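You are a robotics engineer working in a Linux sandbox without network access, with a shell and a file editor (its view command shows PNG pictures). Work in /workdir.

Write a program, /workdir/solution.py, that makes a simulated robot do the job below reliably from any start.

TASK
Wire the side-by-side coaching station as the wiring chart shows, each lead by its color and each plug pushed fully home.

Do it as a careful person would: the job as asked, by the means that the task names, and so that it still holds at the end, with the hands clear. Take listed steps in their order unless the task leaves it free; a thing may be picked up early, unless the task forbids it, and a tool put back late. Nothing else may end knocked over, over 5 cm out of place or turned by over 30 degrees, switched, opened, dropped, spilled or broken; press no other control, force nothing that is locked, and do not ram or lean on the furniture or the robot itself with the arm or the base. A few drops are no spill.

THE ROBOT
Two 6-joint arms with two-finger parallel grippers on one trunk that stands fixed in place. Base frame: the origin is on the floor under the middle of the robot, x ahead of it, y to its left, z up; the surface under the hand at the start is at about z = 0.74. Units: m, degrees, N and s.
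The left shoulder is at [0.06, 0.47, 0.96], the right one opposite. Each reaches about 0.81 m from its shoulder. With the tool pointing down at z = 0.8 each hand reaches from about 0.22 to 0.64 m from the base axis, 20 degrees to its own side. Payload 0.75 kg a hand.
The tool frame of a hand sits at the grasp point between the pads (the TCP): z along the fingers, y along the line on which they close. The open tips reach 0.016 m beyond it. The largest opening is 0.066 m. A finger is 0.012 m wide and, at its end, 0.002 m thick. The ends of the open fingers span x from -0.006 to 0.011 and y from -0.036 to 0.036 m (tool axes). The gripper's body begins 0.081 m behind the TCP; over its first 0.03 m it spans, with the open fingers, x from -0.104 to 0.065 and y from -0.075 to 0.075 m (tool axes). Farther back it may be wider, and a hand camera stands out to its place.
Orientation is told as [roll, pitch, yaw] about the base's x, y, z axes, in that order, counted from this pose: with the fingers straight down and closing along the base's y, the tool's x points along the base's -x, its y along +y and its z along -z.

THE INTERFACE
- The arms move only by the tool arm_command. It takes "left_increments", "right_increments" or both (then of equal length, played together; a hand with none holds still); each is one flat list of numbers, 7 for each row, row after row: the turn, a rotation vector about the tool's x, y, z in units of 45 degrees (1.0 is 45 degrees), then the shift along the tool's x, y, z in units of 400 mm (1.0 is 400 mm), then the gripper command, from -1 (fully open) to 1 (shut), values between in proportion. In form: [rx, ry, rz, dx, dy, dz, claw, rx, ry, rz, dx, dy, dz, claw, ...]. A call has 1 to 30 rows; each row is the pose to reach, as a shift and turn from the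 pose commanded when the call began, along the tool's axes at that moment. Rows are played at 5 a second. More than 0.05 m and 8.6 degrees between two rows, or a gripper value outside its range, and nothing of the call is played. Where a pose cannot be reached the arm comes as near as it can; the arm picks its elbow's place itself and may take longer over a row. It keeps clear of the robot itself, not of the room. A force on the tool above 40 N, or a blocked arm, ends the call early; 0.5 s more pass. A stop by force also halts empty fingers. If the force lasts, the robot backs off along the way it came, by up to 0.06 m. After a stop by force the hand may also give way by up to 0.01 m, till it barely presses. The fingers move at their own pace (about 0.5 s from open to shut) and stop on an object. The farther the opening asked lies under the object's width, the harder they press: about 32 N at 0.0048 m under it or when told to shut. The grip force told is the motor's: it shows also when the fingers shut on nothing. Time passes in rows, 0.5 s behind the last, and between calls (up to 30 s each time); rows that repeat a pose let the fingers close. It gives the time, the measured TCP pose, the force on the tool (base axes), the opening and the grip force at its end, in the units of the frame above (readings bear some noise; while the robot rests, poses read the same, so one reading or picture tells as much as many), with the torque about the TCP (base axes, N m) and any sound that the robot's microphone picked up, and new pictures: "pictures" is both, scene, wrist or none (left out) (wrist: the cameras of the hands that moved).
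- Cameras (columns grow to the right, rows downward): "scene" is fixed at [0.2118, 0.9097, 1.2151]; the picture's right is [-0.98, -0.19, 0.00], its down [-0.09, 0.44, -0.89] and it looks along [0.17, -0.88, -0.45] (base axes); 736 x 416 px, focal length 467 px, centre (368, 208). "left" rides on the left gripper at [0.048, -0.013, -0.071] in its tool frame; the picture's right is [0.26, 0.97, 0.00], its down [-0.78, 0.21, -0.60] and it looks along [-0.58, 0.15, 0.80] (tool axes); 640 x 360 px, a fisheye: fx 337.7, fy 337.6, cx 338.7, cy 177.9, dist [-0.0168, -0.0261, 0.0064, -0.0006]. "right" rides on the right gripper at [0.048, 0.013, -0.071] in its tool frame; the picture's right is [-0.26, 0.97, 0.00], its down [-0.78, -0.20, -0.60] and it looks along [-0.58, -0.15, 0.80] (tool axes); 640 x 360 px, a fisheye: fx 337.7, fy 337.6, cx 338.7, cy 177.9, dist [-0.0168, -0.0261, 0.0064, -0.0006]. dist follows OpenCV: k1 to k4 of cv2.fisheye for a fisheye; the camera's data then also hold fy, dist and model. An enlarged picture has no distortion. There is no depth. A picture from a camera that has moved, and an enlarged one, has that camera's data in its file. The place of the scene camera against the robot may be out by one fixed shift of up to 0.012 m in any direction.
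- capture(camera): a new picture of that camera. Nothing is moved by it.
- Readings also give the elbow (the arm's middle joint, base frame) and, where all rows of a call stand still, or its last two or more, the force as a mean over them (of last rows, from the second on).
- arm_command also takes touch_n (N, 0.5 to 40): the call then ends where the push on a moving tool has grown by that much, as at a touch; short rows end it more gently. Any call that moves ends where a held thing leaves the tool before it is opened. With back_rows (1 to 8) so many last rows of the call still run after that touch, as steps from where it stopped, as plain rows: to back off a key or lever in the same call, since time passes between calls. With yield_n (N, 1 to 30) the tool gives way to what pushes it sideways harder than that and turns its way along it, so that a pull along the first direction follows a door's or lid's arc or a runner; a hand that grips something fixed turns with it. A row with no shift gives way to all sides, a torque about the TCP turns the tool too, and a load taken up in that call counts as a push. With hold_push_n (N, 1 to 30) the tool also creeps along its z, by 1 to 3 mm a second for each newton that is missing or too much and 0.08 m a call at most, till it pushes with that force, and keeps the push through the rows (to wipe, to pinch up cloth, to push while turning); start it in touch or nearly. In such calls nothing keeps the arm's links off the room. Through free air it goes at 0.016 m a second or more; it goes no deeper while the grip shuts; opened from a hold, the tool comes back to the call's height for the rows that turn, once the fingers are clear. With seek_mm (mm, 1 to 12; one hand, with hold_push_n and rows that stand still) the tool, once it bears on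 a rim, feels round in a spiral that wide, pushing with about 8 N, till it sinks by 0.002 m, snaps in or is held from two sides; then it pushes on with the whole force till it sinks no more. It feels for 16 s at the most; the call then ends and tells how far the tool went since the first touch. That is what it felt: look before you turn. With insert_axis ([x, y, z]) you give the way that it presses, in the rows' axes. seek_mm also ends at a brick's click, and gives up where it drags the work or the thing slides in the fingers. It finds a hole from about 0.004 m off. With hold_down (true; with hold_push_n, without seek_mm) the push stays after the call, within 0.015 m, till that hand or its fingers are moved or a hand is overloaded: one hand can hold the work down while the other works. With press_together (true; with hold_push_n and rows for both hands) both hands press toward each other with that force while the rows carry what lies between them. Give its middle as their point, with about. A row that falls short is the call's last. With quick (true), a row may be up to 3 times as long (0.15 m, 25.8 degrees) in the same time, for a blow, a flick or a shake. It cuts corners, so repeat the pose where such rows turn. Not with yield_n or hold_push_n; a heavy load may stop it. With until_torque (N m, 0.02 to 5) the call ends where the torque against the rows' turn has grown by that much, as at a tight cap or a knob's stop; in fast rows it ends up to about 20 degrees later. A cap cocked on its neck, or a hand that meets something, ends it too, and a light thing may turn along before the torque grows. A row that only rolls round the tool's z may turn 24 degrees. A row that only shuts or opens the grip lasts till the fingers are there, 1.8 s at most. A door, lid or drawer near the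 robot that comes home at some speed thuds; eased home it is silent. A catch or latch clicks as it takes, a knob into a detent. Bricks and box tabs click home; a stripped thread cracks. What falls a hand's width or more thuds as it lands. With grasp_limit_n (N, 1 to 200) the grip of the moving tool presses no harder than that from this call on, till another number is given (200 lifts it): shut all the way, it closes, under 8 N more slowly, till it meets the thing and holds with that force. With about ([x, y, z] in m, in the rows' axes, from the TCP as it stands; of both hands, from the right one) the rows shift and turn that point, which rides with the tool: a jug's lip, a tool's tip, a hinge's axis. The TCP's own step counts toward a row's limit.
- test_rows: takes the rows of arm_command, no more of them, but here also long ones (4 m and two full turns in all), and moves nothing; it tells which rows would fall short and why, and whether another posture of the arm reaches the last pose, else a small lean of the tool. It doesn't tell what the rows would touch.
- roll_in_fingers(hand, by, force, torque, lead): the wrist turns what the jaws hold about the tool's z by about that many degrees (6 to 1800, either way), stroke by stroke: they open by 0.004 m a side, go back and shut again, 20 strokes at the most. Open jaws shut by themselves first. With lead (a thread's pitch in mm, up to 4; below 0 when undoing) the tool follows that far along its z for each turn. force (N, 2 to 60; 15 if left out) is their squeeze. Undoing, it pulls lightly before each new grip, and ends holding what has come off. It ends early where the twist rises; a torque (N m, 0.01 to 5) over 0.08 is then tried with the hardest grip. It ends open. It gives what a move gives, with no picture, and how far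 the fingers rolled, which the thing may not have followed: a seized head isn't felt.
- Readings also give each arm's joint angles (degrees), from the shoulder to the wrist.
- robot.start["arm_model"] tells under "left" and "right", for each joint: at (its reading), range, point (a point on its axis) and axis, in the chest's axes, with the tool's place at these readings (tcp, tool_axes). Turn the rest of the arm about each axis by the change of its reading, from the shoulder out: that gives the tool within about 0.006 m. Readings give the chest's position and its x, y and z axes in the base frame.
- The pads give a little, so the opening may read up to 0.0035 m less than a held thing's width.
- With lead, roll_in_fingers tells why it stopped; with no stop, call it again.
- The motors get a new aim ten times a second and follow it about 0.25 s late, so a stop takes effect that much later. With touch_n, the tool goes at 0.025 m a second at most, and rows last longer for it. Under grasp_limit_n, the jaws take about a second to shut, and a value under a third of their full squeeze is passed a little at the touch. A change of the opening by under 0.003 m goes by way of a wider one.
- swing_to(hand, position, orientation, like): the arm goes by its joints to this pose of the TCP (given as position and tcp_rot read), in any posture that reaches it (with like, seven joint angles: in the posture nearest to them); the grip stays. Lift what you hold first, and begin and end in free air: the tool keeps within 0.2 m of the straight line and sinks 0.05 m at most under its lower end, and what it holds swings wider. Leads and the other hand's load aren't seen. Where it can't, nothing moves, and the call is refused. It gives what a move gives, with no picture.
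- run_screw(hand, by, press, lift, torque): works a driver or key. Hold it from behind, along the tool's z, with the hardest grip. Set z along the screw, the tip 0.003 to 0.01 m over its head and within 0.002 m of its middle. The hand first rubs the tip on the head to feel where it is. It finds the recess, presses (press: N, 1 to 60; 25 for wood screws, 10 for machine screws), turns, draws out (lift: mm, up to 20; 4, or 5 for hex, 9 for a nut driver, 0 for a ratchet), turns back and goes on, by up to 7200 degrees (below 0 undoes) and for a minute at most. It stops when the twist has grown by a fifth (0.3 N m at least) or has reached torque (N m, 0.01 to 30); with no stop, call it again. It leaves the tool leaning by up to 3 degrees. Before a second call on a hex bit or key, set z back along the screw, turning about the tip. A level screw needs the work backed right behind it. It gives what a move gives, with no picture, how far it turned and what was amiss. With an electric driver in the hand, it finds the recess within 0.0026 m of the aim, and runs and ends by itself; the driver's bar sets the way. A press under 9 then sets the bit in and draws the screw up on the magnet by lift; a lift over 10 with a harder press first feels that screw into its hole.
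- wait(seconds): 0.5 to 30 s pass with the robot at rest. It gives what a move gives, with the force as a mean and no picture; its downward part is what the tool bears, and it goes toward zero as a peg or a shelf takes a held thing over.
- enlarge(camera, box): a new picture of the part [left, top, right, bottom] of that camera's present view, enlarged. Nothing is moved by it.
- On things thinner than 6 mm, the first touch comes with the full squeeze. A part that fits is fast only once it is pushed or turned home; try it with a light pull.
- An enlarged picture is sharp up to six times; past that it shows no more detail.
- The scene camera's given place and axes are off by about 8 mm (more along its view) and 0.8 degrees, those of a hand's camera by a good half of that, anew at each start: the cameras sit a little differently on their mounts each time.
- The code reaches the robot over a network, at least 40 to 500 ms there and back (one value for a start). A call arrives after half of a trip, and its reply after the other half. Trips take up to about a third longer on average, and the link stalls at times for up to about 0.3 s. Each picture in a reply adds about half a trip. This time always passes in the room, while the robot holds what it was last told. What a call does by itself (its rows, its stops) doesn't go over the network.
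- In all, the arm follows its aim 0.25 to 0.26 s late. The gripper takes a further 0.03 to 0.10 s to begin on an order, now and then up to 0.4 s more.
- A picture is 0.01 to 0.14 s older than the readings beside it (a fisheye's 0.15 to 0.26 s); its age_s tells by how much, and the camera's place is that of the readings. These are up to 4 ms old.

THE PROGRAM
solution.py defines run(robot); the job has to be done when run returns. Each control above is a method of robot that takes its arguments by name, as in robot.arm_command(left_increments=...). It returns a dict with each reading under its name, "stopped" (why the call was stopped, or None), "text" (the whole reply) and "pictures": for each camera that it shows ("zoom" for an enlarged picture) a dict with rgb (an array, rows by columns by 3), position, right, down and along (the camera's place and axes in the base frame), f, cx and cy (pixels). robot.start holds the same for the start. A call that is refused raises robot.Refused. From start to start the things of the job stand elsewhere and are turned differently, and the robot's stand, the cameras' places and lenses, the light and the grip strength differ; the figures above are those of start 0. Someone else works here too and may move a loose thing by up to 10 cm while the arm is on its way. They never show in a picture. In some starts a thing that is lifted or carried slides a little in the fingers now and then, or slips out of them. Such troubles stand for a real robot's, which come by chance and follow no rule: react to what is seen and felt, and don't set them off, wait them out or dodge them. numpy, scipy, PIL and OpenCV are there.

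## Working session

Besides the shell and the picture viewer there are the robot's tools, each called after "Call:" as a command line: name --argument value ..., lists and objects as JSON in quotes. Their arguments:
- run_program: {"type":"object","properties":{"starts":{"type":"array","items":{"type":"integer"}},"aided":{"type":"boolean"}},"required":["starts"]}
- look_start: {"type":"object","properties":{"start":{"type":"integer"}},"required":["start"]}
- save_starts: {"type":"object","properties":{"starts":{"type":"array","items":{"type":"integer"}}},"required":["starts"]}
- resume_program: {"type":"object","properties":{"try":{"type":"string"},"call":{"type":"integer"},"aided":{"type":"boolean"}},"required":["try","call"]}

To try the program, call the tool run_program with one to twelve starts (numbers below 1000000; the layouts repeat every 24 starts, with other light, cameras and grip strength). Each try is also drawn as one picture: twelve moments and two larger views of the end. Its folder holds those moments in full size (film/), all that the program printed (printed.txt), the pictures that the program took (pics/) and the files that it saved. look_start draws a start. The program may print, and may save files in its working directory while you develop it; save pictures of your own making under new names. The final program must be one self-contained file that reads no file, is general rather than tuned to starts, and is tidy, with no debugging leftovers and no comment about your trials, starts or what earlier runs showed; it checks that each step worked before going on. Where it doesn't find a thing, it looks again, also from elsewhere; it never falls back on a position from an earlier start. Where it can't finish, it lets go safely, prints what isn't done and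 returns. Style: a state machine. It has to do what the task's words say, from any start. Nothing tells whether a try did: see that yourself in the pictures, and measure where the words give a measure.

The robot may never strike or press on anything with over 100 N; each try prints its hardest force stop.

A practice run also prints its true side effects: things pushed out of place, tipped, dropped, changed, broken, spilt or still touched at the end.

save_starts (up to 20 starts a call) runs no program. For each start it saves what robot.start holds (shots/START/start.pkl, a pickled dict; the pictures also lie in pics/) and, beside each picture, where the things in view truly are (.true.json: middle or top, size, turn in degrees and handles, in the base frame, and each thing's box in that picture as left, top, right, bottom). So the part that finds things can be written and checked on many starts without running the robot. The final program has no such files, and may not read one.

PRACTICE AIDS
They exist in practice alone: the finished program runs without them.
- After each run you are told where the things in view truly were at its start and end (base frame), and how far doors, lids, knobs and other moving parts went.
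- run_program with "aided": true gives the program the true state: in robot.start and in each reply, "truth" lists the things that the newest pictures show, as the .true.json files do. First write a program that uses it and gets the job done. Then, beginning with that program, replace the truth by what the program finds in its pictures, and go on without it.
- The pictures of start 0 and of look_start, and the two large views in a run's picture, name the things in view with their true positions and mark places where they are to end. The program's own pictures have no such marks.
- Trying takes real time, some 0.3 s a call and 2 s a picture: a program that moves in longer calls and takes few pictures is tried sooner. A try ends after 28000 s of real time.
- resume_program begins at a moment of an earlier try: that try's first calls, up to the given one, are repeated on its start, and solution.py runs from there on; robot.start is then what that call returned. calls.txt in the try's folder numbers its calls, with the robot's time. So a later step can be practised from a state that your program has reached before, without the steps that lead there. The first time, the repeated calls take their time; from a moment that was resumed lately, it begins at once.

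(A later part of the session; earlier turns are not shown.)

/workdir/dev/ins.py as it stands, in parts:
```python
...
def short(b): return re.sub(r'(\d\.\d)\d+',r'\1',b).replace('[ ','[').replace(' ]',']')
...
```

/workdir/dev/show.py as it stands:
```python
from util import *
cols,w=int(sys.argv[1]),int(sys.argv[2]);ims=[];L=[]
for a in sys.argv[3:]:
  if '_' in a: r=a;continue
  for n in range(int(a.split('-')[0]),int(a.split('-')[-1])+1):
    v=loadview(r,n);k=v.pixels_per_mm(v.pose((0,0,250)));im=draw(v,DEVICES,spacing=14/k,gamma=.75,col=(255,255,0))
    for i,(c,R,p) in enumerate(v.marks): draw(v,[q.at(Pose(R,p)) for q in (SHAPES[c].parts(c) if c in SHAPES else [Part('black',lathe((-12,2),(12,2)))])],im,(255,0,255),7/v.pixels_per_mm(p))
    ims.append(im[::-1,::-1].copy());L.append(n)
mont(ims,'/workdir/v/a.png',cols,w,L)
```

Call:
run_program --starts '[0,3,4,15,21,22]' --aided true

```text
start 0: the program ran to its end; ended at 1005 s after 465 calls; force stops 3, the hardest at 40 N; side effects: none; picture: runs/012_start0/film.png
truly, at the start (base frame, m): green lead middle [0.347, 0.335, 0.745]; green plug middle [0.285, 0.452, 0.746], turned 20.0 degrees; green plug middle [0.33, 0.469, 0.746], turned 20.0 degrees; black lead middle [0.317, -0.029, 0.743]; black plug middle [0.319, 0.103, 0.746], turned -6.0 degrees; black plug middle [0.367, 0.098, 0.746], turned -6.0 degrees; white lead middle [0.388, -0.444, 0.742]; white plug middle [0.37, -0.313, 0.745], turned -3.0 degrees; white plug middle [0.418, -0.315, 0.745], turned -3.0 degrees; yellow lead middle [0.276, 0.208, 0.743]; yellow plug middle [0.273, 0.343, 0.746], turned -9.0 degrees; yellow plug middle [0.32, 0.335, 0.746], turned -9.0 degrees; red lead middle [0.353, -0.101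, 0.749]; red plug middle [0.35, -0.021, 0.746], turned 2.0 degrees; red plug middle [0.398, -0.019, 0.746], turned 2.0 degrees; blue lead middle [0.338, -0.366, 0.746]
truly, at the end (base frame, m): green lead middle [0.411, 0.222, 0.754]; green plug middle [0.469, 0.355, 0.768], turned -89.0 degrees; green plug middle [0.469, 0.175, 0.768], turned -91.0 degrees; black lead middle [0.37, -0.032, 0.754]; black plug middle [0.468, 0.055, 0.768], turned -92.0 degrees; black plug middle [0.468, -0.036, 0.768], turned -88.0 degrees; white lead middle [0.338, -0.273, 0.751]; white plug middle [0.466, -0.241, 0.768], turned -90.0 degrees; white plug middle [0.466, -0.315, 0.768], turned -90.0 degrees; yellow lead middle [0.369, 0.159, 0.758]; yellow plug middle [0.469, 0.26, 0.768], turned -90.0 degrees; yellow plug middle [0.469, 0.135, 0.768], turned -91.0 degrees; red lead middle [0.374, -0.052, 0.755]; red plug middle [0.469, 0.095, 0.768], turned -90.0 degrees; red plug middle [0.469, -0.199, 0.768], turned -91.0 degrees; blue lead middle [0.352, -0.231, 0.755]
white lead: it does not lie as it was seen
white lead: it does not lie as it was seen
white lead: drawing a plug out by its cable
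red lead: the plug is not in its socket
red lead: drawing a plug out by its cable
red lead: a move was interrupted (stopped in row 11 (right hand): the force on the tool passed its limit at 40 N (the readings are from after the stop); the commanded pose is now the measured one)
red lead: a move was interrupted (stopped in row 5 (right hand): the force on the tool passed its limit at 40 N (the readings are from after the stop); the commanded pose is now the measured one)
red lead: a move was interrupted (stopped in row 7 (right hand): the arm was blocked; the commanded pose is now the measured one)
yellow lead: it does not lie as it was seen
blue lead: it does not lie as it was seen
blue lead: it is not in the fingers
black lead: the plug is not fully home
red lead: the plug is not in its socket
red lead: a move was interrupted (stopped in row 4 (right hand): the force on the tool passed its limit at 40 N (the readings are from after the stop); the commanded pose is now the measured one)
black lead: the plug is not in its socket
blue lead: the plug is not fully home
Not done, or not seen done: blue lead into console NET, white lead into recorder USB, white lead into hub USB, blue lead into hub VOICE

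start 3: the program ran to its end; ended at 1013 s after 433 calls; force stops 1, the hardest at 40 N; side effects: none; picture: runs/012_start3/film.png
truly, at the start (base frame, m): green lead middle [0.349, 0.452, 0.743]; green plug middle [0.39, 0.58, 0.746], turned -28.0 degrees; green plug middle [0.433, 0.558, 0.746], turned -28.0 degrees; black lead middle [0.349, 0.007, 0.744]; black plug middle [0.279, 0.126, 0.746], turned 19.0 degrees; black plug middle [0.327, 0.136, 0.746], turned 22.0 degrees; white lead middle [0.277, -0.254, 0.742]; white plug middle [0.31, -0.126, 0.745], turned -25.0 degrees; white plug middle [0.353, -0.146, 0.745], turned -25.0 degrees; yellow lead middle [0.505, 0.433, 0.743]; yellow plug middle [0.51, 0.535, 0.746], turned 26.0 degrees; yellow plug middle [0.553, 0.556, 0.746], turned 26.0 degrees; red lead middle [0.38, -0.038, 0.748]; red plug middle [0.397, 0.094, 0.746], turned -10.0 degrees; red plug middle [0.437, 0.085, 0.746], turned -17.0 degrees; blue lead middle [0.396, -0.217, 0.743]
truly, at the end (base frame, m): green lead middle [0.385, 0.324, 0.749]; green plug middle [0.441, 0.46, 0.746], turned 152.0 degrees; green plug middle [0.519, 0.275, 0.768], turned 90.0 degrees; black lead middle [0.427, 0.07, 0.761]; black plug middle [0.519, 0.155, 0.768], turned -90.0 degrees; black plug middle [0.519, 0.065, 0.768], turned -90.0 degrees; white lead middle [0.39, -0.193, 0.753]; white plug middle [0.517, -0.141, 0.768], turned -90.0 degrees; white plug middle [0.516, -0.215, 0.768], turned -89.0 degrees; yellow lead middle [0.413, 0.301, 0.754]; yellow plug middle [0.518, 0.36, 0.768], turned -89.0 degrees; yellow plug middle [0.519, 0.235, 0.768], turned -90.0 degrees; red lead middle [0.422, 0.042, 0.76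]; red plug middle [0.519, 0.195, 0.768], turned -90.0 degrees; red plug middle [0.518, -0.099, 0.768], turned -91.0 degrees; blue lead middle [0.402, -0.13, 0.753]
yellow lead: the plug is not fully home
yellow lead: it does not lie as it was seen
yellow lead: it does not lie as it was seen
blue lead: it does not lie as it was seen
red lead: it does not lie as it was seen
red lead: a move was interrupted (out of reach)
white lead: drawing a plug out by its cable
black lead: it does not lie as it was seen
green lead: drawing a plug out by its cable
green lead: drawing a plug out by its cable
green lead: a move was interrupted (stopped in row 6 (left hand): the force on the tool passed its limit at 40 N (the readings are from after the stop); the commanded pose is now the measured one)
green lead: drawing a plug out by its cable
green lead: the plug is not in its socket
Not done, or not seen done: green lead into trainee amplifier LINE, yellow lead into coach amplifier LINE, green lead into splitter TRAINEE, yellow lead into splitter COACH, red lead into splitter RECORD, black lead into splitter PHONE, black lead into console AUDIO, blue lead into console NET, red lead into recorder INPUT, white lead into recorder USB, white lead into hub USB, blue lead into hub VOICE

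start 4: the program ran to its end; ended at 1011 s after 419 calls; force stops 0; side effects: none; picture: runs/012_start4/film.png
truly, at the start (base frame, m): green lead middle [0.523, 0.217, 0.743]; green plug middle [0.479, 0.345, 0.746], turned 9.0 degrees; green plug middle [0.526, 0.352, 0.746], turned 9.0 degrees; black lead middle [0.423, -0.032, 0.744]; black plug middle [0.376, 0.102, 0.746], turned 14.0 degrees; black plug middle [0.426, 0.094, 0.746], turned 15.0 degrees; white lead middle [0.34, -0.275, 0.742]; white plug middle [0.341, -0.142, 0.745], turned -6.0 degrees; white plug middle [0.367, -0.15, 0.745], turned -3.0 degrees; yellow lead middle [0.549, 0.408, 0.766]; yellow plug middle [0.475, 0.509, 0.746], turned 34.0 degrees; yellow plug middle [0.515, 0.536, 0.746], turned 34.0 degrees; red lead middle [0.491, -0.069, 0.743]; red plug middle [0.502, 0.055, 0.746], turned -20.0 degrees; red plug middle [0.546, 0.064, 0.746], turned -14.0 degrees; blue lead middle [0.455, -0.222, 0.743]
truly, at the end (base frame, m): green lead middle [0.444, 0.362, 0.753]; green plug middle [0.569, 0.455, 0.768], turned -90.0 degrees; green plug middle [0.569, 0.275, 0.768], turned -90.0 degrees; black lead middle [0.441, 0.089, 0.754]; black plug middle [0.569, 0.155, 0.768], turned -90.0 degrees; black plug middle [0.568, 0.065, 0.768], turned -90.0 degrees; white lead middle [0.42, -0.172, 0.748]; white plug middle [0.565, -0.211, 0.767], turned -103.0 degrees; white plug middle [0.505, -0.168, 0.745], turned -56.0 degrees; yellow lead middle [0.446, 0.286, 0.759]; yellow plug middle [0.569, 0.36, 0.768], turned -90.0 degrees; yellow plug middle [0.569, 0.235, 0.768], turned -90.0 degrees; red lead middle [0.518, 0.07, 0.752]; red plug middle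 [0.569, 0.195, 0.768], turned -89.0 degrees; red plug middle [0.574, 0.128, 0.746], turned 1.0 degrees; blue lead middle [0.389, -0.13, 0.745]
red lead: the plug is not fully home
red lead: the plug is not fully home
red lead: it does not lie as it was seen
red lead: drawing a plug out by its cable
red lead: a move was interrupted (out of reach)
red lead: drawing a plug out by its cable
red lead: a move was interrupted (out of reach)
green lead: it does not lie as it was seen
blue lead: it does not lie as it was seen
blue lead: a move was interrupted (stopped in row 7 (right hand): the held thing left the tool; the commanded pose is now the measured one)
blue lead: the plug is not in its socket
white lead: it does not lie as it was seen
white lead: drawing a plug out by its cable
white lead: the plug is not held by its sides
white lead: a move was interrupted (stopped in row 1 (right hand): the held thing left the tool; the commanded pose is now the measured one)
Not done, or not seen done: green lead into trainee amplifier LINE, yellow lead into coach amplifier LINE, green lead into splitter TRAINEE, yellow lead into splitter COACH, red lead into splitter RECORD, black lead into splitter PHONE, black lead into console AUDIO, blue lead into console NET, red lead into recorder INPUT, white lead into recorder USB, white lead into hub USB, blue lead into hub VOICE

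start 15: the program ran to its end; ended at 1006 s after 447 calls; force stops 0; side effects: none; picture: runs/012_start15/film.png
truly, at the start (base frame, m): green lead middle [0.319, 0.135, 0.743]; green plug middle [0.287, 0.246, 0.746], turned -1.0 degrees; green plug middle [0.334, 0.245, 0.746], turned -1.0 degrees; black lead middle [0.325, -0.087, 0.743]; black plug middle [0.277, 0.039, 0.746], turned 10.0 degrees; black plug middle [0.325, 0.048, 0.746], turned 10.0 degrees; white lead middle [0.269, -0.358, 0.754]; white plug middle [0.26, -0.227, 0.748], turned -18.0 degrees; white plug middle [0.325, -0.238, 0.748], turned -109.0 degrees; yellow lead middle [0.439, 0.129, 0.743]; yellow plug middle [0.409, 0.257, 0.746], turned 2.0 degrees; yellow plug middle [0.457, 0.259, 0.746], turned 2.0 degrees; red lead middle [0.416, -0.105, 0.743]; red plug middle [0.423, 0.03, 0.746], turned -13.0 degrees; red plug middle [0.47, 0.019, 0.746], turned -13.0 degrees; blue lead middle [0.322, -0.362, 0.745]
truly, at the end (base frame, m): green lead middle [0.405, 0.261, 0.751]; green plug middle [0.519, 0.355, 0.768], turned -89.0 degrees; green plug middle [0.519, 0.175, 0.768], turned -90.0 degrees; black lead middle [0.45, -0.026, 0.755]; black plug middle [0.518, 0.055, 0.768], turned -90.0 degrees; black plug middle [0.518, -0.035, 0.769], turned -90.0 degrees; white lead middle [0.387, -0.283, 0.754]; white plug middle [0.516, -0.241, 0.768], turned -90.0 degrees; white plug middle [0.516, -0.315, 0.768], turned -90.0 degrees; yellow lead middle [0.456, 0.127, 0.755]; yellow plug middle [0.517, 0.259, 0.768], turned -89.0 degrees; yellow plug middle [0.519, 0.135, 0.768], turned -91.0 degrees; red lead middle [0.413, -0.056, 0.753]; red plug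 middle [0.519, 0.095, 0.768], turned -89.0 degrees; blue lead middle [0.402, -0.229, 0.753]; blue plug middle [0.518, -0.105, 0.768], turned -90.0 degrees
yellow lead: it does not lie as it was seen
yellow lead: it is not in the fingers
red lead: it does not lie as it was seen
green lead: the plug is not fully home
green lead: it does not lie as it was seen
white lead: drawing a plug out by its cable
black lead: it does not lie as it was seen
black lead: drawing a plug out by its cable
black lead: drawing a plug out by its cable
black lead: it is not in the fingers
black lead: drawing a plug out by its cable
black lead: it does not lie as it was seen
black lead: the plug is not held by its sides
black lead: it is not in the fingers
black lead: it does not lie as it was seen
black lead: the plug is not held by its sides
black lead: the plug is not held by its sides
Not done, or not seen done: green lead into trainee amplifier LINE, yellow lead into coach amplifier LINE, green lead into splitter TRAINEE, yellow lead into splitter COACH, red lead into splitter RECORD, black lead into splitter PHONE, black lead into console AUDIO, blue lead into console NET, red lead into recorder INPUT, white lead into recorder USB, white lead into hub USB, blue lead into hub VOICE

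start 21: the program ran to its end; ended at 1008 s after 501 calls; force stops 0; side effects: none; picture: runs/012_start21/film.png
truly, at the start (base frame, m): green lead middle [0.257, 0.301, 0.743]; green plug middle [0.184, 0.415, 0.746], turned 22.0 degrees; green plug middle [0.228, 0.433, 0.746], turned 22.0 degrees; black lead middle [0.32, -0.031, 0.743]; black plug middle [0.223, 0.062, 0.746], turned 36.0 degrees; black plug middle [0.262, 0.09, 0.746], turned 36.0 degrees; white lead middle [0.251, -0.332, 0.742]; white plug middle [0.206, -0.207, 0.745], turned 9.0 degrees; white plug middle [0.253, -0.199, 0.745], turned 10.0 degrees; yellow lead middle [0.397, 0.363, 0.743]; yellow plug middle [0.362, 0.492, 0.746], turned 8.0 degrees; yellow plug middle [0.409, 0.499, 0.746], turned 8.0 degrees; red lead middle [0.384, -0.05, 0.744]; red plug middle [0.337, 0.073, 0.746], turned 15.0 degrees; red plug middle [0.383, 0.086, 0.746], turned 15.0 degrees; blue lead middle [0.32, -0.304, 0.743]
truly, at the end (base frame, m): green lead middle [0.247, 0.351, 0.752]; green plug middle [0.191, 0.479, 0.746], turned -5.0 degrees; green plug middle [0.419, 0.405, 0.768], turned -89.0 degrees; black lead middle [0.262, 0.117, 0.752]; black plug middle [0.136, 0.111, 0.746], turned 76.0 degrees; black plug middle [0.218, 0.197, 0.747], turned -80.0 degrees; white lead middle [0.318, -0.288, 0.75]; white plug middle [0.416, -0.192, 0.767], turned -86.0 degrees; white plug middle [0.417, -0.265, 0.768], turned -90.0 degrees; yellow lead middle [0.311, 0.224, 0.755]; yellow plug middle [0.419, 0.31, 0.768], turned -90.0 degrees; yellow plug middle [0.419, 0.185, 0.768], turned -90.0 degrees; red lead middle [0.256, 0.097, 0.754]; red plug middle [0.418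, 0.145, 0.768], turned -90.0 degrees; red plug middle [0.31, 0.058, 0.746], turned -55.0 degrees; blue lead middle [0.304, -0.176, 0.756]
d: it does not lie as it was seen
white lead: the plug is not fully home
white lead: it does not lie as it was seen
white lead: it is not in the fingers
white lead: the plug is not held by its sides
green lead: drawing a plug out by its cable
green lead: drawing a plug out by its cable
green lead: drawing a plug out by its cable
green lead: drawing a plug out by its cable
green lead: drawing a plug out by its cable
green lead: drawing a plug out by its cable
green lead: drawing a plug out by its cable
green lead: drawing a plug out by its cable
black lead: it does not lie as it was seen
black lead: it does not lie as it was seen
black lead: no loose plug is in sight
black lead: drawing a plug out by its cable
black lead: the plug does not go in as it is held
black lead: it does not lie as it was seen
black lead: the plug is not held by its sides
black lead: the plug is not held by its sides
black lead: no loose plug is in sight
black lead: drawing a plug out by its cable
black lead: no loose plug is in sight
black lead: drawing a plug out by its cable
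green lead: drawing a plug out by its cable
green lead: drawing a plug out by its cable
green lead: drawing a plug out by its cable
green lead: drawing a plug out by its cable
green lead: drawing a plug out by its cable
green lead: drawing a plug out by its cable
green lead: drawing a plug out by its cable
green lead: drawing a plug out by its cable
green lead: drawing a plug out by its cable
green lead: drawing a plug out by its cable
green lead: drawing a plug out by its cable
green lead: drawing a plug out by its cable
green lead: drawing a plug out by its cable
green lead: drawing a plug out by its cable
green lead: drawing a plug out by its cable
green lead: drawing a plug out by its cable
black lead: no loose plug is in sight
black lead: drawing a plug out by its cable
black lead: no loose plug is in sight
black lead: drawing a plug out by its cable
red lead: the plug is not in its socket
red lead: it does not lie as it was seen
red lead: it is not in the fingers
red lead: drawing a plug out by its cable
Not done, or not seen done: green lead into trainee amplifier LINE, yellow lead into coach amplifier LINE, green lead into splitter TRAINEE, yellow lead into splitter COACH, red lead into splitter RECORD, black lead into splitter PHONE, black lead into console AUDIO, blue lead into console NET, red lead into recorder INPUT, white lead into recorder USB, white lead into hub USB, blue lead into hub VOICE

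start 22: the program ran to its end; ended at 1031 s after 545 calls; force stops 0; side effects: none; picture: runs/012_start22/film.png
truly, at the start (base frame, m): green lead middle [0.433, 0.318, 0.743]; green plug middle [0.441, 0.463, 0.746], turned -14.0 degrees; green plug middle [0.48, 0.429, 0.746], turned 0.0 degrees; black lead middle [0.388, -0.132, 0.758]; black plug middle [0.421, -0.043, 0.746], turned 3.0 degrees; black plug middle [0.469, -0.041, 0.746], turned 3.0 degrees; white lead middle [0.331, -0.309, 0.742]; white plug middle [0.309, -0.178, 0.745], turned -1.0 degrees; white plug middle [0.357, -0.179, 0.745], turned -1.0 degrees; yellow lead middle [0.468, 0.217, 0.744]; yellow plug middle [0.436, 0.349, 0.746], turned 2.0 degrees; yellow plug middle [0.487, 0.35, 0.746], turned 2.0 degrees; red lead middle [0.436, -0.03, 0.743]; red plug middle [0.457, 0.066, 0.746], turned 22.0 degrees; red plug middle [0.502, 0.084, 0.746], turned 22.0 degrees; blue lead middle [0.455, -0.365, 0.743]
truly, at the end (base frame, m): green lead middle [0.41, 0.221, 0.757]; green plug middle [0.519, 0.354, 0.768], turned -89.0 degrees; green plug middle [0.398, 0.179, 0.764], turned 93.0 degrees; black lead middle [0.402, 0.043, 0.766]; black plug middle [0.519, 0.055, 0.768], turned -90.0 degrees; black plug middle [0.518, -0.035, 0.768], turned -90.0 degrees; white lead middle [0.398, -0.299, 0.752]; white plug middle [0.516, -0.241, 0.768], turned -90.0 degrees; white plug middle [0.516, -0.315, 0.768], turned -90.0 degrees; yellow lead middle [0.427, 0.164, 0.761]; yellow plug middle [0.519, 0.135, 0.768], turned -91.0 degrees; yellow plug middle [0.518, 0.26, 0.768], turned -91.0 degrees; red lead middle [0.398, 0.035, 0.758]; red plug middle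 [0.519, 0.095, 0.768], turned -90.0 degrees; red plug middle [0.409, 0.054, 0.749], turned 42.0 degrees; blue lead middle [0.406, -0.232, 0.762]
red lead: the plug does not go in as it is held
red lead: drawing a plug out by its cable
red lead: drawing a plug out by its cable
red lead: drawing a plug out by its cable
red lead: it does not lie as it was seen
red lead: drawing a plug out by its cable
red lead: it does not lie as it was seen
green lead: the plug does not go in as it is held
green lead: drawing a plug out by its cable
green lead: drawing a plug out by its cable
green lead: it does not lie as it was seen
green lead: drawing a plug out by its cable
green lead: it is not in the fingers
blue lead: it does not lie as it was seen
blue lead: drawing a plug out by its cable
yellow lead: drawing a plug out by its cable
yellow lead: no loose plug is in sight
yellow lead: drawing a plug out by its cable
black lead: drawing a plug out by its cable
black lead: drawing a plug out by its cable
black lead: drawing a plug out by its cable
black lead: it is not in the fingers
black lead: it does not lie as it was seen
white lead: drawing a plug out by its cable
white lead: it does not lie as it was seen
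green lead: drawing a plug out by its cable
green lead: it is not in the fingers
green lead: it is not in the fingers
green lead: it does not lie as it was seen
green lead: it does not lie as it was seen
A last move was interrupted: stopped in row 5 (left hand): the held thing left the tool; the commanded pose is now the measured one
Not done, or not seen done: green lead into trainee amplifier LINE, yellow lead into coach amplifier LINE, green lead into splitter TRAINEE, yellow lead into splitter COACH, red lead into splitter RECORD, black lead into splitter PHONE, black lead into console AUDIO, blue lead into console NET, red lead into recorder INPUT, white lead into recorder USB, white lead into hub USB, blue lead into hub VOICE
```

```bash
cd /workdir; python dev/ins.py '012*'
```

```text
##### 012_start0
  72 whit USB R [-109 -300 5] 86 l22 r0 |h0.60 p0 x0.2 8s/7.1 SNAP it sank and be
 111 whit USB R [-58 -301 5] 86 l16 r0  !!(115.9) it does not lie as it was seen <search>
 119 whit USB R [-21 -285 5] 26 l22 r-15  !!(124.9) it does not lie as it was seen !!(124.9) drawing a plug out by its cable
 130 whit USB cord R [-80 -313 2] 26 l0 r0  <put_down> <search>
 156 whit USB R [-94 -352 5] 16 l16 r-15 |h0.65 p1 x-0.7 8s/8.0 SNAP it sank and be
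 188 blac PHON L [-160 111 6] 84 l22 r0 |h0.56 p-0 x-2.6 10s/8.4 SNAP it sank and be
 227 blac AUDI R [-113 108 6] 83 l22 r0 |h0.61 p0 x-0.4 6s/8.5 SNAP it sank and be
 268 gree LINE L [-193 461 6] 109 l16 r0 |h0.78 p-2 x0.3 7s/12.1 it sank and be 8s/4.2 SNAP it sank and be
 314 gree TRAI L [-147 478 6] 110 l22 r0 |h0.79 p-1 x-0.5 8s/6.6 SNAP it sank and be
 349 red INPU R [-82 -9 6] 92 l22 r0 |h0.43 p-1 x-2.5 16s/21.0 it sank and be|h0.20 p5 x3.0 20s/3.8 18s/0.0 !!(452.1) the plug is not in its socket
 452 red INPU R [-114 -11 6] 64 l22 r0 |h0.49 p-0 x-0.9 9s/7.1 SNAP it sank and be !!(487.3) drawing a plug out by its cable <search>
 508 red RECO R [-29 -189 6] -3 l22 r0  <put_down> !!(527.2) a move was interrupted (stopped in row 11 (right hand): the force on the tool passed it <recover> <put_down> !!(530.7) a move was interrupted (stopped in row 5 (right hand): the force on the tool passed its <recover> <put_down> !!(537.3) a move was interrupted (stopped in row 7 (right hand): the arm was blocked; the command <recover> <put_down>
 546 yell LINE L [-206 351 6] 81 l22 r0 |h0.70 p-3 x0.2 9s/7.4 SNAP it sank and be
 584 yell COAC L [-159 345 6] 80 l22 r0  !!(588.3) it does not lie as it was seen
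 588 yell COAC L [-153 353 6] 104 l22 r0 |h0.81 p-2 x0.4 9s/7.3 SNAP it sank and be <search>
 628 blue NET R [-151 -170 6] 65 l22 r15 |h0.73 p-0 x-0.0 6s/7.0 SNAP it sank and be
 667 blue VOIC R [-63 -183 6] 60 l16 r-30  !!(671.5) it does not lie as it was seen
 672 blue VOIC R [-54 -174 6] 20 l16 r-30  !!(685.6) it is not in the fingers <search>
 692 blue VOIC R [-42 -192 6] 0 l16 r-15 |h0.55 p-3 x1.0 12s/7.4 SNAP it sank and be <search>
 733 red RECO L [-117 -70 6] -17 l16 r-15 |h0.84 p-1 x0.2 5s/6.7 SNAP it sank and be !!(787.8) the plug is not fully home <press> 27s/3.3 !!(834.3) the plug is not in its socket
 834 red INPU R [-78 60 6] 40 l22 r0  !!(849.5) a move was interrupted (stopped in row 4 (right hand): the force on the tool passed its <recover> <put_down> <search>
 860 red INPU R [-92 -8 6] 9 l22 r15 |h0.53 p8 x-6.0 6s/14.4 SNAP it sank and be !!(911.2) the plug is not in its socket <search>
 914 blac PHON L [-23 11 6] 27 l22 r-30 |h0.47 p1 x-2.4 7s/12.5 SNAP it sank and be !!(969.4) the plug is not fully home <press> 28s/1.1
 end 1005.3

##### 012_start15
  72 yell LINE L [-120 266 6] 92 l22 r0 |h0.74 p-1 x0.8 8s/7.4 SNAP it sank and be
 114 yell COAC L [-72 268 6] 92 l22 r-15  !!(118.1) it does not lie as it was seen
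 118 yell COAC L [-68 274 6] 64 l22 r-15  !!(134.6) it is not in the fingers <search>
 144 yell COAC L [-62 274 6] 65 l30 r-15 |h0.53 p-2 x4.5 8s/14.2 SNAP it sank and be
 181 red RECO L [-107 39 6] 77 l22 r-15 |h0.74 p-1 x-3.0 5s/9.5 it sank and be 5s/6.4 SNAP it sank and be
 221 red INPU R [-60 28 6] 76 l22 r0  !!(229.2) it does not lie as it was seen <search>
 234 red INPU R [-24 34 6] 7 l22 r15 |h0.71 p-1 x-1.4 4s/6.8 SNAP it sank and be
 265 blue VOIC R [-95 -254 6] 48 l16 r0 |h0.52 p-3 x0.9 4s/6.2 SNAP it sank and be
 296 blue NET R [-143 -264 6] 22 l16 r0 |h0.64 p3 x-1.8 4s/6.7 SNAP it sank and be
 324 gree LINE L [-243 254 6] 88 l22 r0 |h0.74 p-1 x-0.7 3s/8.1 it sank and be 18s/4.3 !!(382.5) the plug is not fully home <press> 18s/3.1 SNAP it sank and be
 409 gree TRAI L [-194 255 6] 89 l22 r0  !!(416.9) it does not lie as it was seen <search>
 423 gree TRAI L [-110 326 6] 13 l22 r0 |h0.72 p-1 x-0.3 4s/6.4 SNAP it sank and be !!(452.2) drawing a plug out by its cable
 460 whit TRAI cord R [-211 -259 2] 82 l22 r0  <put_down> <search>
 488 whit USB R [-105 -209 5] 99 l22 r0 |h0.47 p4 x0.0 8s/5.8 SNAP it sank and be
 524 whit USB R [-255 -212 5] 114 l22 r0 |h0.55 p-1 x-0.0 4s/8.3 SNAP it sank and be
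 556 blac AUDI R [-204 57 6] 100 l30 r0  !!(561.2) it does not lie as it was seen
 561 blac PHON L [-252 48 6] 100 l22 r0 |h0.55 p0 x2.5 4s/7.5 SNAP it sank and be <search> !!(602.9) drawing a plug out by its cable
 612 blac PHON cord R [-114 -37 2] 52 l22 r0  <put_down> <search> !!(642.6) drawing a plug out by its cable
 651 blac PHON cord R [-166 -46 2] 90 l22 r0  !!(664.9) it is not in the fingers !!(668.9) drawing a plug out by its cable
 678 blac PHON cord R [-159 -49 2] 53 l22 r0  !!(688.4) it does not lie as it was seen
 688 blac AUDI L [-140 -11 6] -121 l38 r0  !!(708.3) the plug is not held by its sides <put_down> <search>
 726 blac AUDI L [-121 33 6] -137 l22 r15  !!(743.3) it is not in the fingers
 747 blac AUDI R [-106 -66 6] -88 l16 r0  !!(756.0) it does not lie as it was seen <search>
 764 blac AUDI R [-102 -35 6] 117 l22 r-15  !!(777.9) the plug is not held by its sides <put_down> <search>
 796 blac AUDI R [-129 -36 6] 87 l30 r0  !!(813.5) the plug is not held by its sides <put_down> <search>
 858 blac AUDI R [-93 -52 6] -109 l0 r0  <put_down> <search>
 914 blac AUDI L [-129 -36 6] -104 l22 r15  <put_down> <search>
 966 blac AUDI R [-169 38 6] -37 l30 r15 |h0.52 p-2 x1.4 7s/9.0 SNAP it sank and be
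 end 1005.4

##### 012_start21
  69 red RECO L [-92 32 6] 105 l22 r0 |h0.69 p-1 x-1.1 9s/7.2 SNAP it sank and be
 110 red INPU R [-46 44 6] 105 l22 r-30  !!(118.4) it does not lie as it was seen
 118 red INPU R [-29 57 6] 36 l30 r0 |h0.64 p-1 x-1.5 9s/6.7 SNAP it sank and be
 152 yell LINE L [-67 450 6] 97 l22 r0 |h0.56 p-2 x0.7 5s/13.1 SNAP it sank and be
 184 yell COAC L [-19 458 6] 97 l16 r-15  !!(189.0) it does not lie as it was seen <search>
 197 yell COAC L [-43 349 6] 70 l22 r-15 |h0.69 p-0 x0.1 5s/13.5 SNAP it sank and be
 229 blue NET R [-137 -213 6] 91 l22 r0 |h0.68 p-1 x0.5 6s/8.2 SNAP it sank and be
 268 blue VOIC R [-89 -210 6] 91 l16 r0  !!(273.1) it does not lie as it was seen
 273 blue VOIC R [-72 -201 6] 51 l16 r0 |h0.57 p-2 x1.7 4s/6.3 SNAP it sank and be
 299 whit USB R [-224 -242 5] 99 l22 r30  !!(304.3) it does not lie as it was seen
 304 whit USB R [-202 -223 5] 91 l22 r15 |h0.52 p-2 x-3.0 10s/6.0 it sank and be 18s/3.4 !!(362.6) the plug is not fully home <press> 12s/1.6 SNAP it sank and be
 382 whit USB R [-177 -231 5] 102 l22 r0  !!(385.5) it does not lie as it was seen <search>
 390 whit USB R [-146 -155 5] 105 l22 r0  !!(407.0) it is not in the fingers <search>
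 412 whit USB R [-112 -133 5] 84 l16 r0  !!(430.9) the plug is not held by its sides <put_down> <search>
 440 whit USB R [-171 -186 5] 125 l16 r0 |h0.60 p0 x-0.9 6s/6.3 SNAP it sank and be
 470 gree LINE L [-200 391 6] 112 l16 r15 |h0.53 p-3 x-0.5 10s/7.1 SNAP it sank and be !!(507.0) drawing a plug out by its cable
 511 gree LINE cord L [-209 269 2] 121 l22 r15  <put_down> <search> !!(546.7) drawing a plug out by its cable !!(550.1) drawing a plug out by its cable !!(552.7) drawing a plug out by its cable !!(555.0) drawing a plug out by its cable !!(557.4) drawing a plug out by its cable !!(559.6) drawing a plug out by its cable !!(561.9) drawing a plug out by its cable
 564 blac PHON L [-205 21 6] 126 l22 r30  !!(573.7) it does not lie as it was seen
 574 blac PHON L [-166 49 6] 126 l22 r-15  !!(586.5) it does not lie as it was seen <search> !!(613.8) no loose plug is in sight !!(613.8) drawing a plug out by its cable <search>
 618 blac AUDI R [-122 -3 6] 120 l30 r0 |h0.15 p-5 x-0.9 18s/31.2 it sank and be|h0.31 p-4 x0.3 8s/2.6 it sank and be|h0.33 p7 x-12.2 !!(690.0) the plug does not go in as it is held <put_down> <search>
 706 blac AUDI R [-158 64 6] 13 l16 r30  !!(715.0) it does not lie as it was seen
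 715 blac AUDI L [-156 67 6] 0 l0 r0  !!(733.0) the plug is not held by its sides <put_down> <search>
 745 blac PHON L [-171 100 6] 22 l0 r15  !!(759.7) the plug is not held by its sides <put_down> <search> !!(795.0) no loose plug is in sight !!(795.0) drawing a plug out by its cable <search> !!(821.8) no loose plug is in sight !!(821.8) drawing a plug out by its cable !!(821.8) drawing a plug out by its cable !!(829.3) drawing a plug out by its cable !!(831.5) drawing a plug out by its cable !!(833.7) drawing a plug out by its cable !!(835.8) drawing a plug out by its cable !!(838.1) drawing a plug out by its cable !!(840.3) drawing a plug out by its cable !!(842.6) drawing a plug out by its cable !!(844.8) drawing a plug out by its cable !!(847.0) drawing a plug out by its cable !!(849.2) drawing a plug out by its cable !!(851.7) drawing a plug out by its cable !!(854.0) drawing a plug out by its cable !!(856.4) drawing a plug out by its cable !!(858.9) drawing a plug out by its cable <search> !!(864.1) drawing a plug out by its cable <search> !!(891.3) no loose plug is in sight !!(891.3) drawing a plug out by its cable <search> !!(918.6) no loose plug is in sight !!(918.6) drawing a plug out by its cable !!(927.5) the plug is not in its socket <search>
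 931 red INPU R [-117 81 6] -24 l16 r15  !!(935.6) it does not lie as it was seen
 936 red INPU R [-118 81 6] -23 l16 r30  !!(948.6) it is not in the fingers <search> !!(956.8) drawing a plug out by its cable
 966 red INPU cord L [-150 98 2] -26 l0 r0  <put_down> <search>
 994 red INPU R [-121 17 6] 34 l16 r0 
 end 1007.6

##### 012_start22
  60 red RECO L [-71 75 6] 112 l0 r0 |h0.67 p-2 x0.1 !!(84.0) the plug does not go in as it is held <put_down> <search>
  94 red RECO L [-130 127 6] 77 l22 r0 |h0.71 p1 x0.5 9s/7.4 SNAP it sank and be !!(128.4) drawing a plug out by its cable
 133 red RECO cord R [-32 23 2] 43 l22 r-15  <put_down> <search> !!(160.2) drawing a plug out by its cable !!(168.2) drawing a plug out by its cable
 171 red RECO cord L [-146 87 2] 1 l22 r0  !!(178.0) it does not lie as it was seen !!(178.0) drawing a plug out by its cable
 184 red RECO cord L [-146 87 2] 0 l22 r0  !!(191.9) it does not lie as it was seen
 192 gree LINE L [-89 472 6] 74 l22 r0 |h0.61 p-0 x0.4 9s/7.2 SNAP it sank and be
 224 gree TRAI L [-48 438 6] -88 l22 r0 |h0.39 p-0 x-0.0 6s/6.3 it sank and be|h0.31 p-13 x-2.0 17s/8.0|h0.24 p-6 x-4.0 18s/7.1 it sank and be|h0.21 p9 x-0.1 !!(304.0) the plug does not go in as it is held <put_down> <search> !!(314.6) drawing a plug out by its cable !!(318.2) drawing a plug out by its cable
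 320 gree TRAI L [-140 195 6] 128 l22 r15  !!(328.8) it does not lie as it was seen !!(328.8) drawing a plug out by its cable
 338 gree TRAI L [-139 195 6] 128 l22 r-30  !!(351.8) it is not in the fingers
 354 blue NET R [-140 -238 6] 108 l22 r0 |h0.70 p0 x0.9 7s/6.7 SNAP it sank and be
 398 blue VOIC R [-94 -222 6] 109 l22 r0  !!(403.2) it does not lie as it was seen !!(403.2) drawing a plug out by its cable
 407 blue VOIC cord R [-80 -215 2] 3 l22 r0  <put_down> <search>
 429 blue VOIC R [-95 -293 6] -20 l16 r0 |h0.59 p1 x-1.1 4s/6.4 SNAP it sank and be !!(452.1) drawing a plug out by its cable
 460 yell VOIC cord L [-50 312 2] 77 l22 r0  <put_down> <search>
 493 yell LINE L [-115 492 6] 68 l22 r0 |h0.68 p-1 x-0.7 4s/6.4 SNAP it sank and be <search> !!(539.1) no loose plug is in sight !!(539.1) drawing a plug out by its cable
 547 yell LINE cord L [-207 246 2] 70 l22 r0  <put_down> <search>
 578 yell COAC L [-171 305 6] 111 l16 r0 |h0.74 p1 x-0.7 7s/7.4 SNAP it sank and be
 616 blac AUDI R [-60 -31 6] 92 l22 r0 |h0.61 p-0 x1.1 5s/8.1 SNAP it sank and be !!(647.5) drawing a plug out by its cable <search> !!(668.8) drawing a plug out by its cable
 673 blac AUDI cord R [-139 -14 2] 98 l22 r0  <put_down> <search> !!(698.1) drawing a plug out by its cable
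 706 blac AUDI cord R [-121 -83 2] -5 l22 r0  <put_down> <search>
 731 blac PHON L [-218 31 6] 86 l22 r0  !!(746.8) it is not in the fingers
 750 blac PHON L [-216 50 6] -103 l22 r0  !!(757.7) it does not lie as it was seen <search>
 788 blac PHON L [-154 -123 6] -34 l38 r0 |h0.58 p-1 x0.2 4s/8.7 SNAP it sank and be <search> !!(824.5) drawing a plug out by its cable
 828 whit PHON cord R [-168 -214 2] 84 l22 r0  <put_down> <search>
 850 whit USB R [-189 -191 5] 89 l22 r0 |h0.53 p0 x-0.1 4s/6.8 SNAP it sank and be
 876 whit USB R [-105 -212 5] 98 l22 r0  !!(880.7) it does not lie as it was seen <search>
 885 whit USB R [-71 -180 5] 69 l16 r0 |h0.45 p4 x0.9 7s/6.2 SNAP it sank and be <search> !!(916.7) drawing a plug out by its cable
 921 gree USB cord L [-64 298 2] -104 l22 r0  !!(933.5) it is not in the fingers
 936 gree TRAI L [-67 262 6] -84 l22 r15  !!(947.1) it is not in the fingers
 950 gree TRAI L [-79 111 6] -128 l16 r15  !!(953.4) it does not lie as it was seen
 953 gree TRAI L [-63 209 6] 101 l16 r0  !!(963.0) it does not lie as it was seen
 963 gree TRAI L [-57 263 6] 93 l30 r-15 |h0.04 p1 x1.0 8s/18.0 it sank and be|h0.23 p-12 x5.2 18s/4.9
 end 1031.4

##### 012_start3
  71 yell LINE L [-18 444 6] 116 l0 r0 |h0.66 p1 x0.2 18s/3.4 20s/0.7 !!(152.0) the plug is not fully home <press> 20s/3.0 SNAP it sank and be
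 180 yell COAC L [24 466 6] 116 l0 r0  !!(190.0) it does not lie as it was seen
 190 yell COAC L [-16 372 6] 63 l38 r-15  !!(195.2) it does not lie as it was seen
 195 yell COAC L [-24 407 6] 89 l38 r0  B <put_down> <search>
 226 yell COAC L [-83 411 6] 112 l30 r0 |h0.75 p-0 x-0.0 5s/6.3 SNAP it sank and be
 261 blue NET R [-92 -179 6] 60 l30 r0 |h0.68 p-0 x0.0 5s/12.9 SNAP it sank and be
 302 blue VOIC R [-48 -202 6] 61 l22 r0  !!(306.6) it does not lie as it was seen
 307 blue VOIC R [-42 -200 6] 36 l22 r0 |h0.67 p-2 x0.5 4s/5.9 it sank and be 3s/3.3 SNAP it sank and be
 338 red RECO L [-133 2 6] 80 l22 r0 |h0.65 p-0 x0.2 4s/6.4 SNAP it sank and be
 373 red INPU R [-95 -5 6] 73 l30 r0  !!(380.6) it does not lie as it was seen
 381 red INPU L [-15 51 6] 54 l22 r-30  <put_down> <search>
 415 red INPU R [-86 60 6] 88 l38 r-30  !!(433.7) a move was interrupted (out of reach) <recover> <search>
 443 red INPU R [-85 60 6] 87 l38 r-30 |h0.63 p0 x-1.2 6s/9.4 it sank and be|h0.62 p-9 x-0.3 11s/9.4 SNAP it sank and be
 498 whit USB R [-176 -233 5] 66 l22 r15 |h0.57 p-1 x-0.9 18s/1.1|h0.61 p-6 x-0.7 8s/8.0 SNAP it sank and be !!(558.4) drawing a plug out by its cable
 563 whit USB cord R [-231 -280 2] 79 l0 r0  <put_down> <search>
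 590 whit USB R [-66 -187 5] 70 l22 r-15 |h0.58 p2 x-1.8 16s/10.9 SNAP it sank and be <search>
 650 blac PHON L [-220 27 6] 123 l22 r15 |h0.47 p-2 x4.5 8s/7.9 SNAP it sank and be
 694 blac AUDI L [-202 46 6] 119 l22 r15  !!(699.0) it does not lie as it was seen
 699 blac AUDI L [-209 82 6] 148 l22 r0 |h0.49 p1 x1.2 4s/8.1 SNAP it sank and be !!(743.8) drawing a plug out by its cable
 749 gree AUDI cord L [-161 458 2] 47 l22 r0  <put_down> <search>
 782 gree LINE L [-113 426 6] 80 l22 r0 |h0.53 p-0 x0.8 18s/3.3|h0.46 p-3 x-0.2 13s/6.5 SNAP it sank and be !!(850.5) drawing a plug out by its cable
 856 gree LINE cord L [-135 350 2] 10 l0 r0  <put_down> !!(875.7) a move was interrupted (stopped in row 6 (left hand): the force on the tool passed its  <recover> <put_down> <search> !!(890.2) drawing a plug out by its cable
 894 gree LINE cord L [-176 275 2] 15 l0 r0  <put_down> <search>
 925 gree TRAI L [-88 313 6] 43 l16 r0 |h0.69 p-0 x-1.0 14s/7.7 SNAP it sank and be !!(969.8) the plug is not in its socket
 970 gree LINE L [-91 247 6] 71 l22 r0 |h0.23 p-4 x2.0 5s/9.3 it sank and be
 end 1012.5

##### 012_start4
  68 yell LINE L [-103 418 6] 124 l22 r0 |h0.57 p-2 x1.2 9s/6.8 SNAP it sank and be
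 108 yell COAC L [-63 446 6] 123 l16 r-15 |h0.65 p-0 x1.2 4s/6.8 SNAP it sank and be
 138 red RECO L [-78 -36 6] 70 l22 r-30 |h0.65 p-0 x1.9 8s/9.2 the held thing 18s/0.5 !!(194.4) the plug is not fully home <press> 22s !!(225.7) the plug is not fully home <press> 19s/7.6 SNAP it sank and be
 252 red INPU R [-35 -26 6] 76 l38 r-15  !!(260.6) it does not lie as it was seen !!(260.6) drawing a plug out by its cable !!(266.5) a move was interrupted (out of reach) <recover> !!(267.8) drawing a plug out by its cable !!(267.8) a move was interrupted (out of reach) <recover>
 271 gree LINE L [-100 253 6] 99 l16 r0 |h0.62 p0 x0.5 18s/4.4 15s/2.3 SNAP it sank and be
 337 gree TRAI L [-53 261 6] 98 l-20 r-30  B !!(342.1) it does not lie as it was seen
 342 gree TRAI L [-26 302 6] 18 l22 r-30 |h0.70 p-2 x0.9 7s/9.8 SNAP it sank and be
 375 blue VOIC R [-48 -201 6] 60 l22 r0  !!(383.6) it does not lie as it was seen
 384 blue VOIC R [-21 -182 6] 51 l22 r-30  !!(399.7) a move was interrupted (stopped in row 7 (right hand): the held thing left the tool; th <recover> <search>
 406 blue NET R [-123 -75 6] 73 l22 r0  <put_down> <search>
 448 blue NET R [-91 -129 6] 57 l22 r0  <put_down> <search>
 489 blue NET R [-115 -99 6] 61 l22 r0  <put_down> <search>
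 532 blue NET R [-92 -130 6] 59 l22 r0  <put_down> <search>
 575 blue NET R [-117 -100 6] 60 l22 r0  <put_down> <search>
 617 blue NET R [-92 -130 6] 60 l22 r0  <put_down> <search>
 657 blue NET R [-117 -102 6] 61 l22 r0  <put_down> <search>
 697 blue NET R [-90 -128 6] 58 l22 r0  <put_down> <search>
 740 blue VOIC R [-16 -165 6] 26 l30 r-30 |h0.48 p-4 x-1.1 14s/21.5 it sank and be|h0.17 p-2 x1.4 19s/0.4 17s/0.1 !!(826.7) the plug is not in its socket
 827 blac PHON L [-203 10 6] 103 l22 r0 |h0.54 p0 x2.0 4s/8.0 SNAP it sank and be
 862 blac AUDI L [-154 27 6] 90 l22 r0 |h0.56 p-2 x1.1 4s/8.1 SNAP it sank and be
 891 whit USB R [-213 -237 5] 86 l22 r0  !!(899.4) it does not lie as it was seen <search> !!(902.7) drawing a plug out by its cable
 906 whit USB cord R [-199 -287 2] 76 l22 r0  <put_down> <search>
 932 whit USB R [-205 -243 5] 73 l22 r0  !!(945.2) the plug is not held by its sides <put_down> !!(946.4) a move was interrupted (stopped in row 1 (right hand): the held thing left the tool; th <recover> <search>
 953 whit USB R [-208 -251 5] 71 l22 r0 |h0.46 p1 x-1.1 7s/6.8 SNAP it sank and be <search>
 988 whit USB R [-57 -306 5] 31 l22 r-15 
 end 1011.2
```

```bash
cd /workdir
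cat > dev/vw.sh <<'E'
#!/bin/bash
# vw.sh RUN t0 t1 : view numbers with states
awk -v a=$2 -v b=$3 '$2=="=="{s=$3} $1>=a && $1<=b && $3=="view"{printf "%s:%s@%d ", $4, s, $1}' /workdir/runs/$1/log.txt; echo
E
bash dev/vw.sh 012_start0 345 545;  bash dev/vw.sh 012_start0 725 1010
```

```text
36:approach@357 37:align@373 38:insert@393 39:align@396 40:check@452 41:approach@457 42:align@471 43:choose_cord@495 44:search@498 45:search@501 46:search@508 47:approach@513 
61:search@732 62:approach@741 63:align@755 64:check@772 65:check@775 66:check@778 67:check@787 68:check@824 69:check@828 70:check@831 71:check@834 72:approach@838 73:search@860 74:approach@863 75:align@878 76:check@896 77:check@899 78:check@902 79:check@911 80:search@914 81:approach@922 82:align@934 83:check@953 84:check@957 85:check@960 86:check@969 
```

```bash
cd /workdir/dev; python show.py 5 400 012_start0 36-40 43 47 61 67 68 70 71 78 79 86
```

```text
(no output)
```

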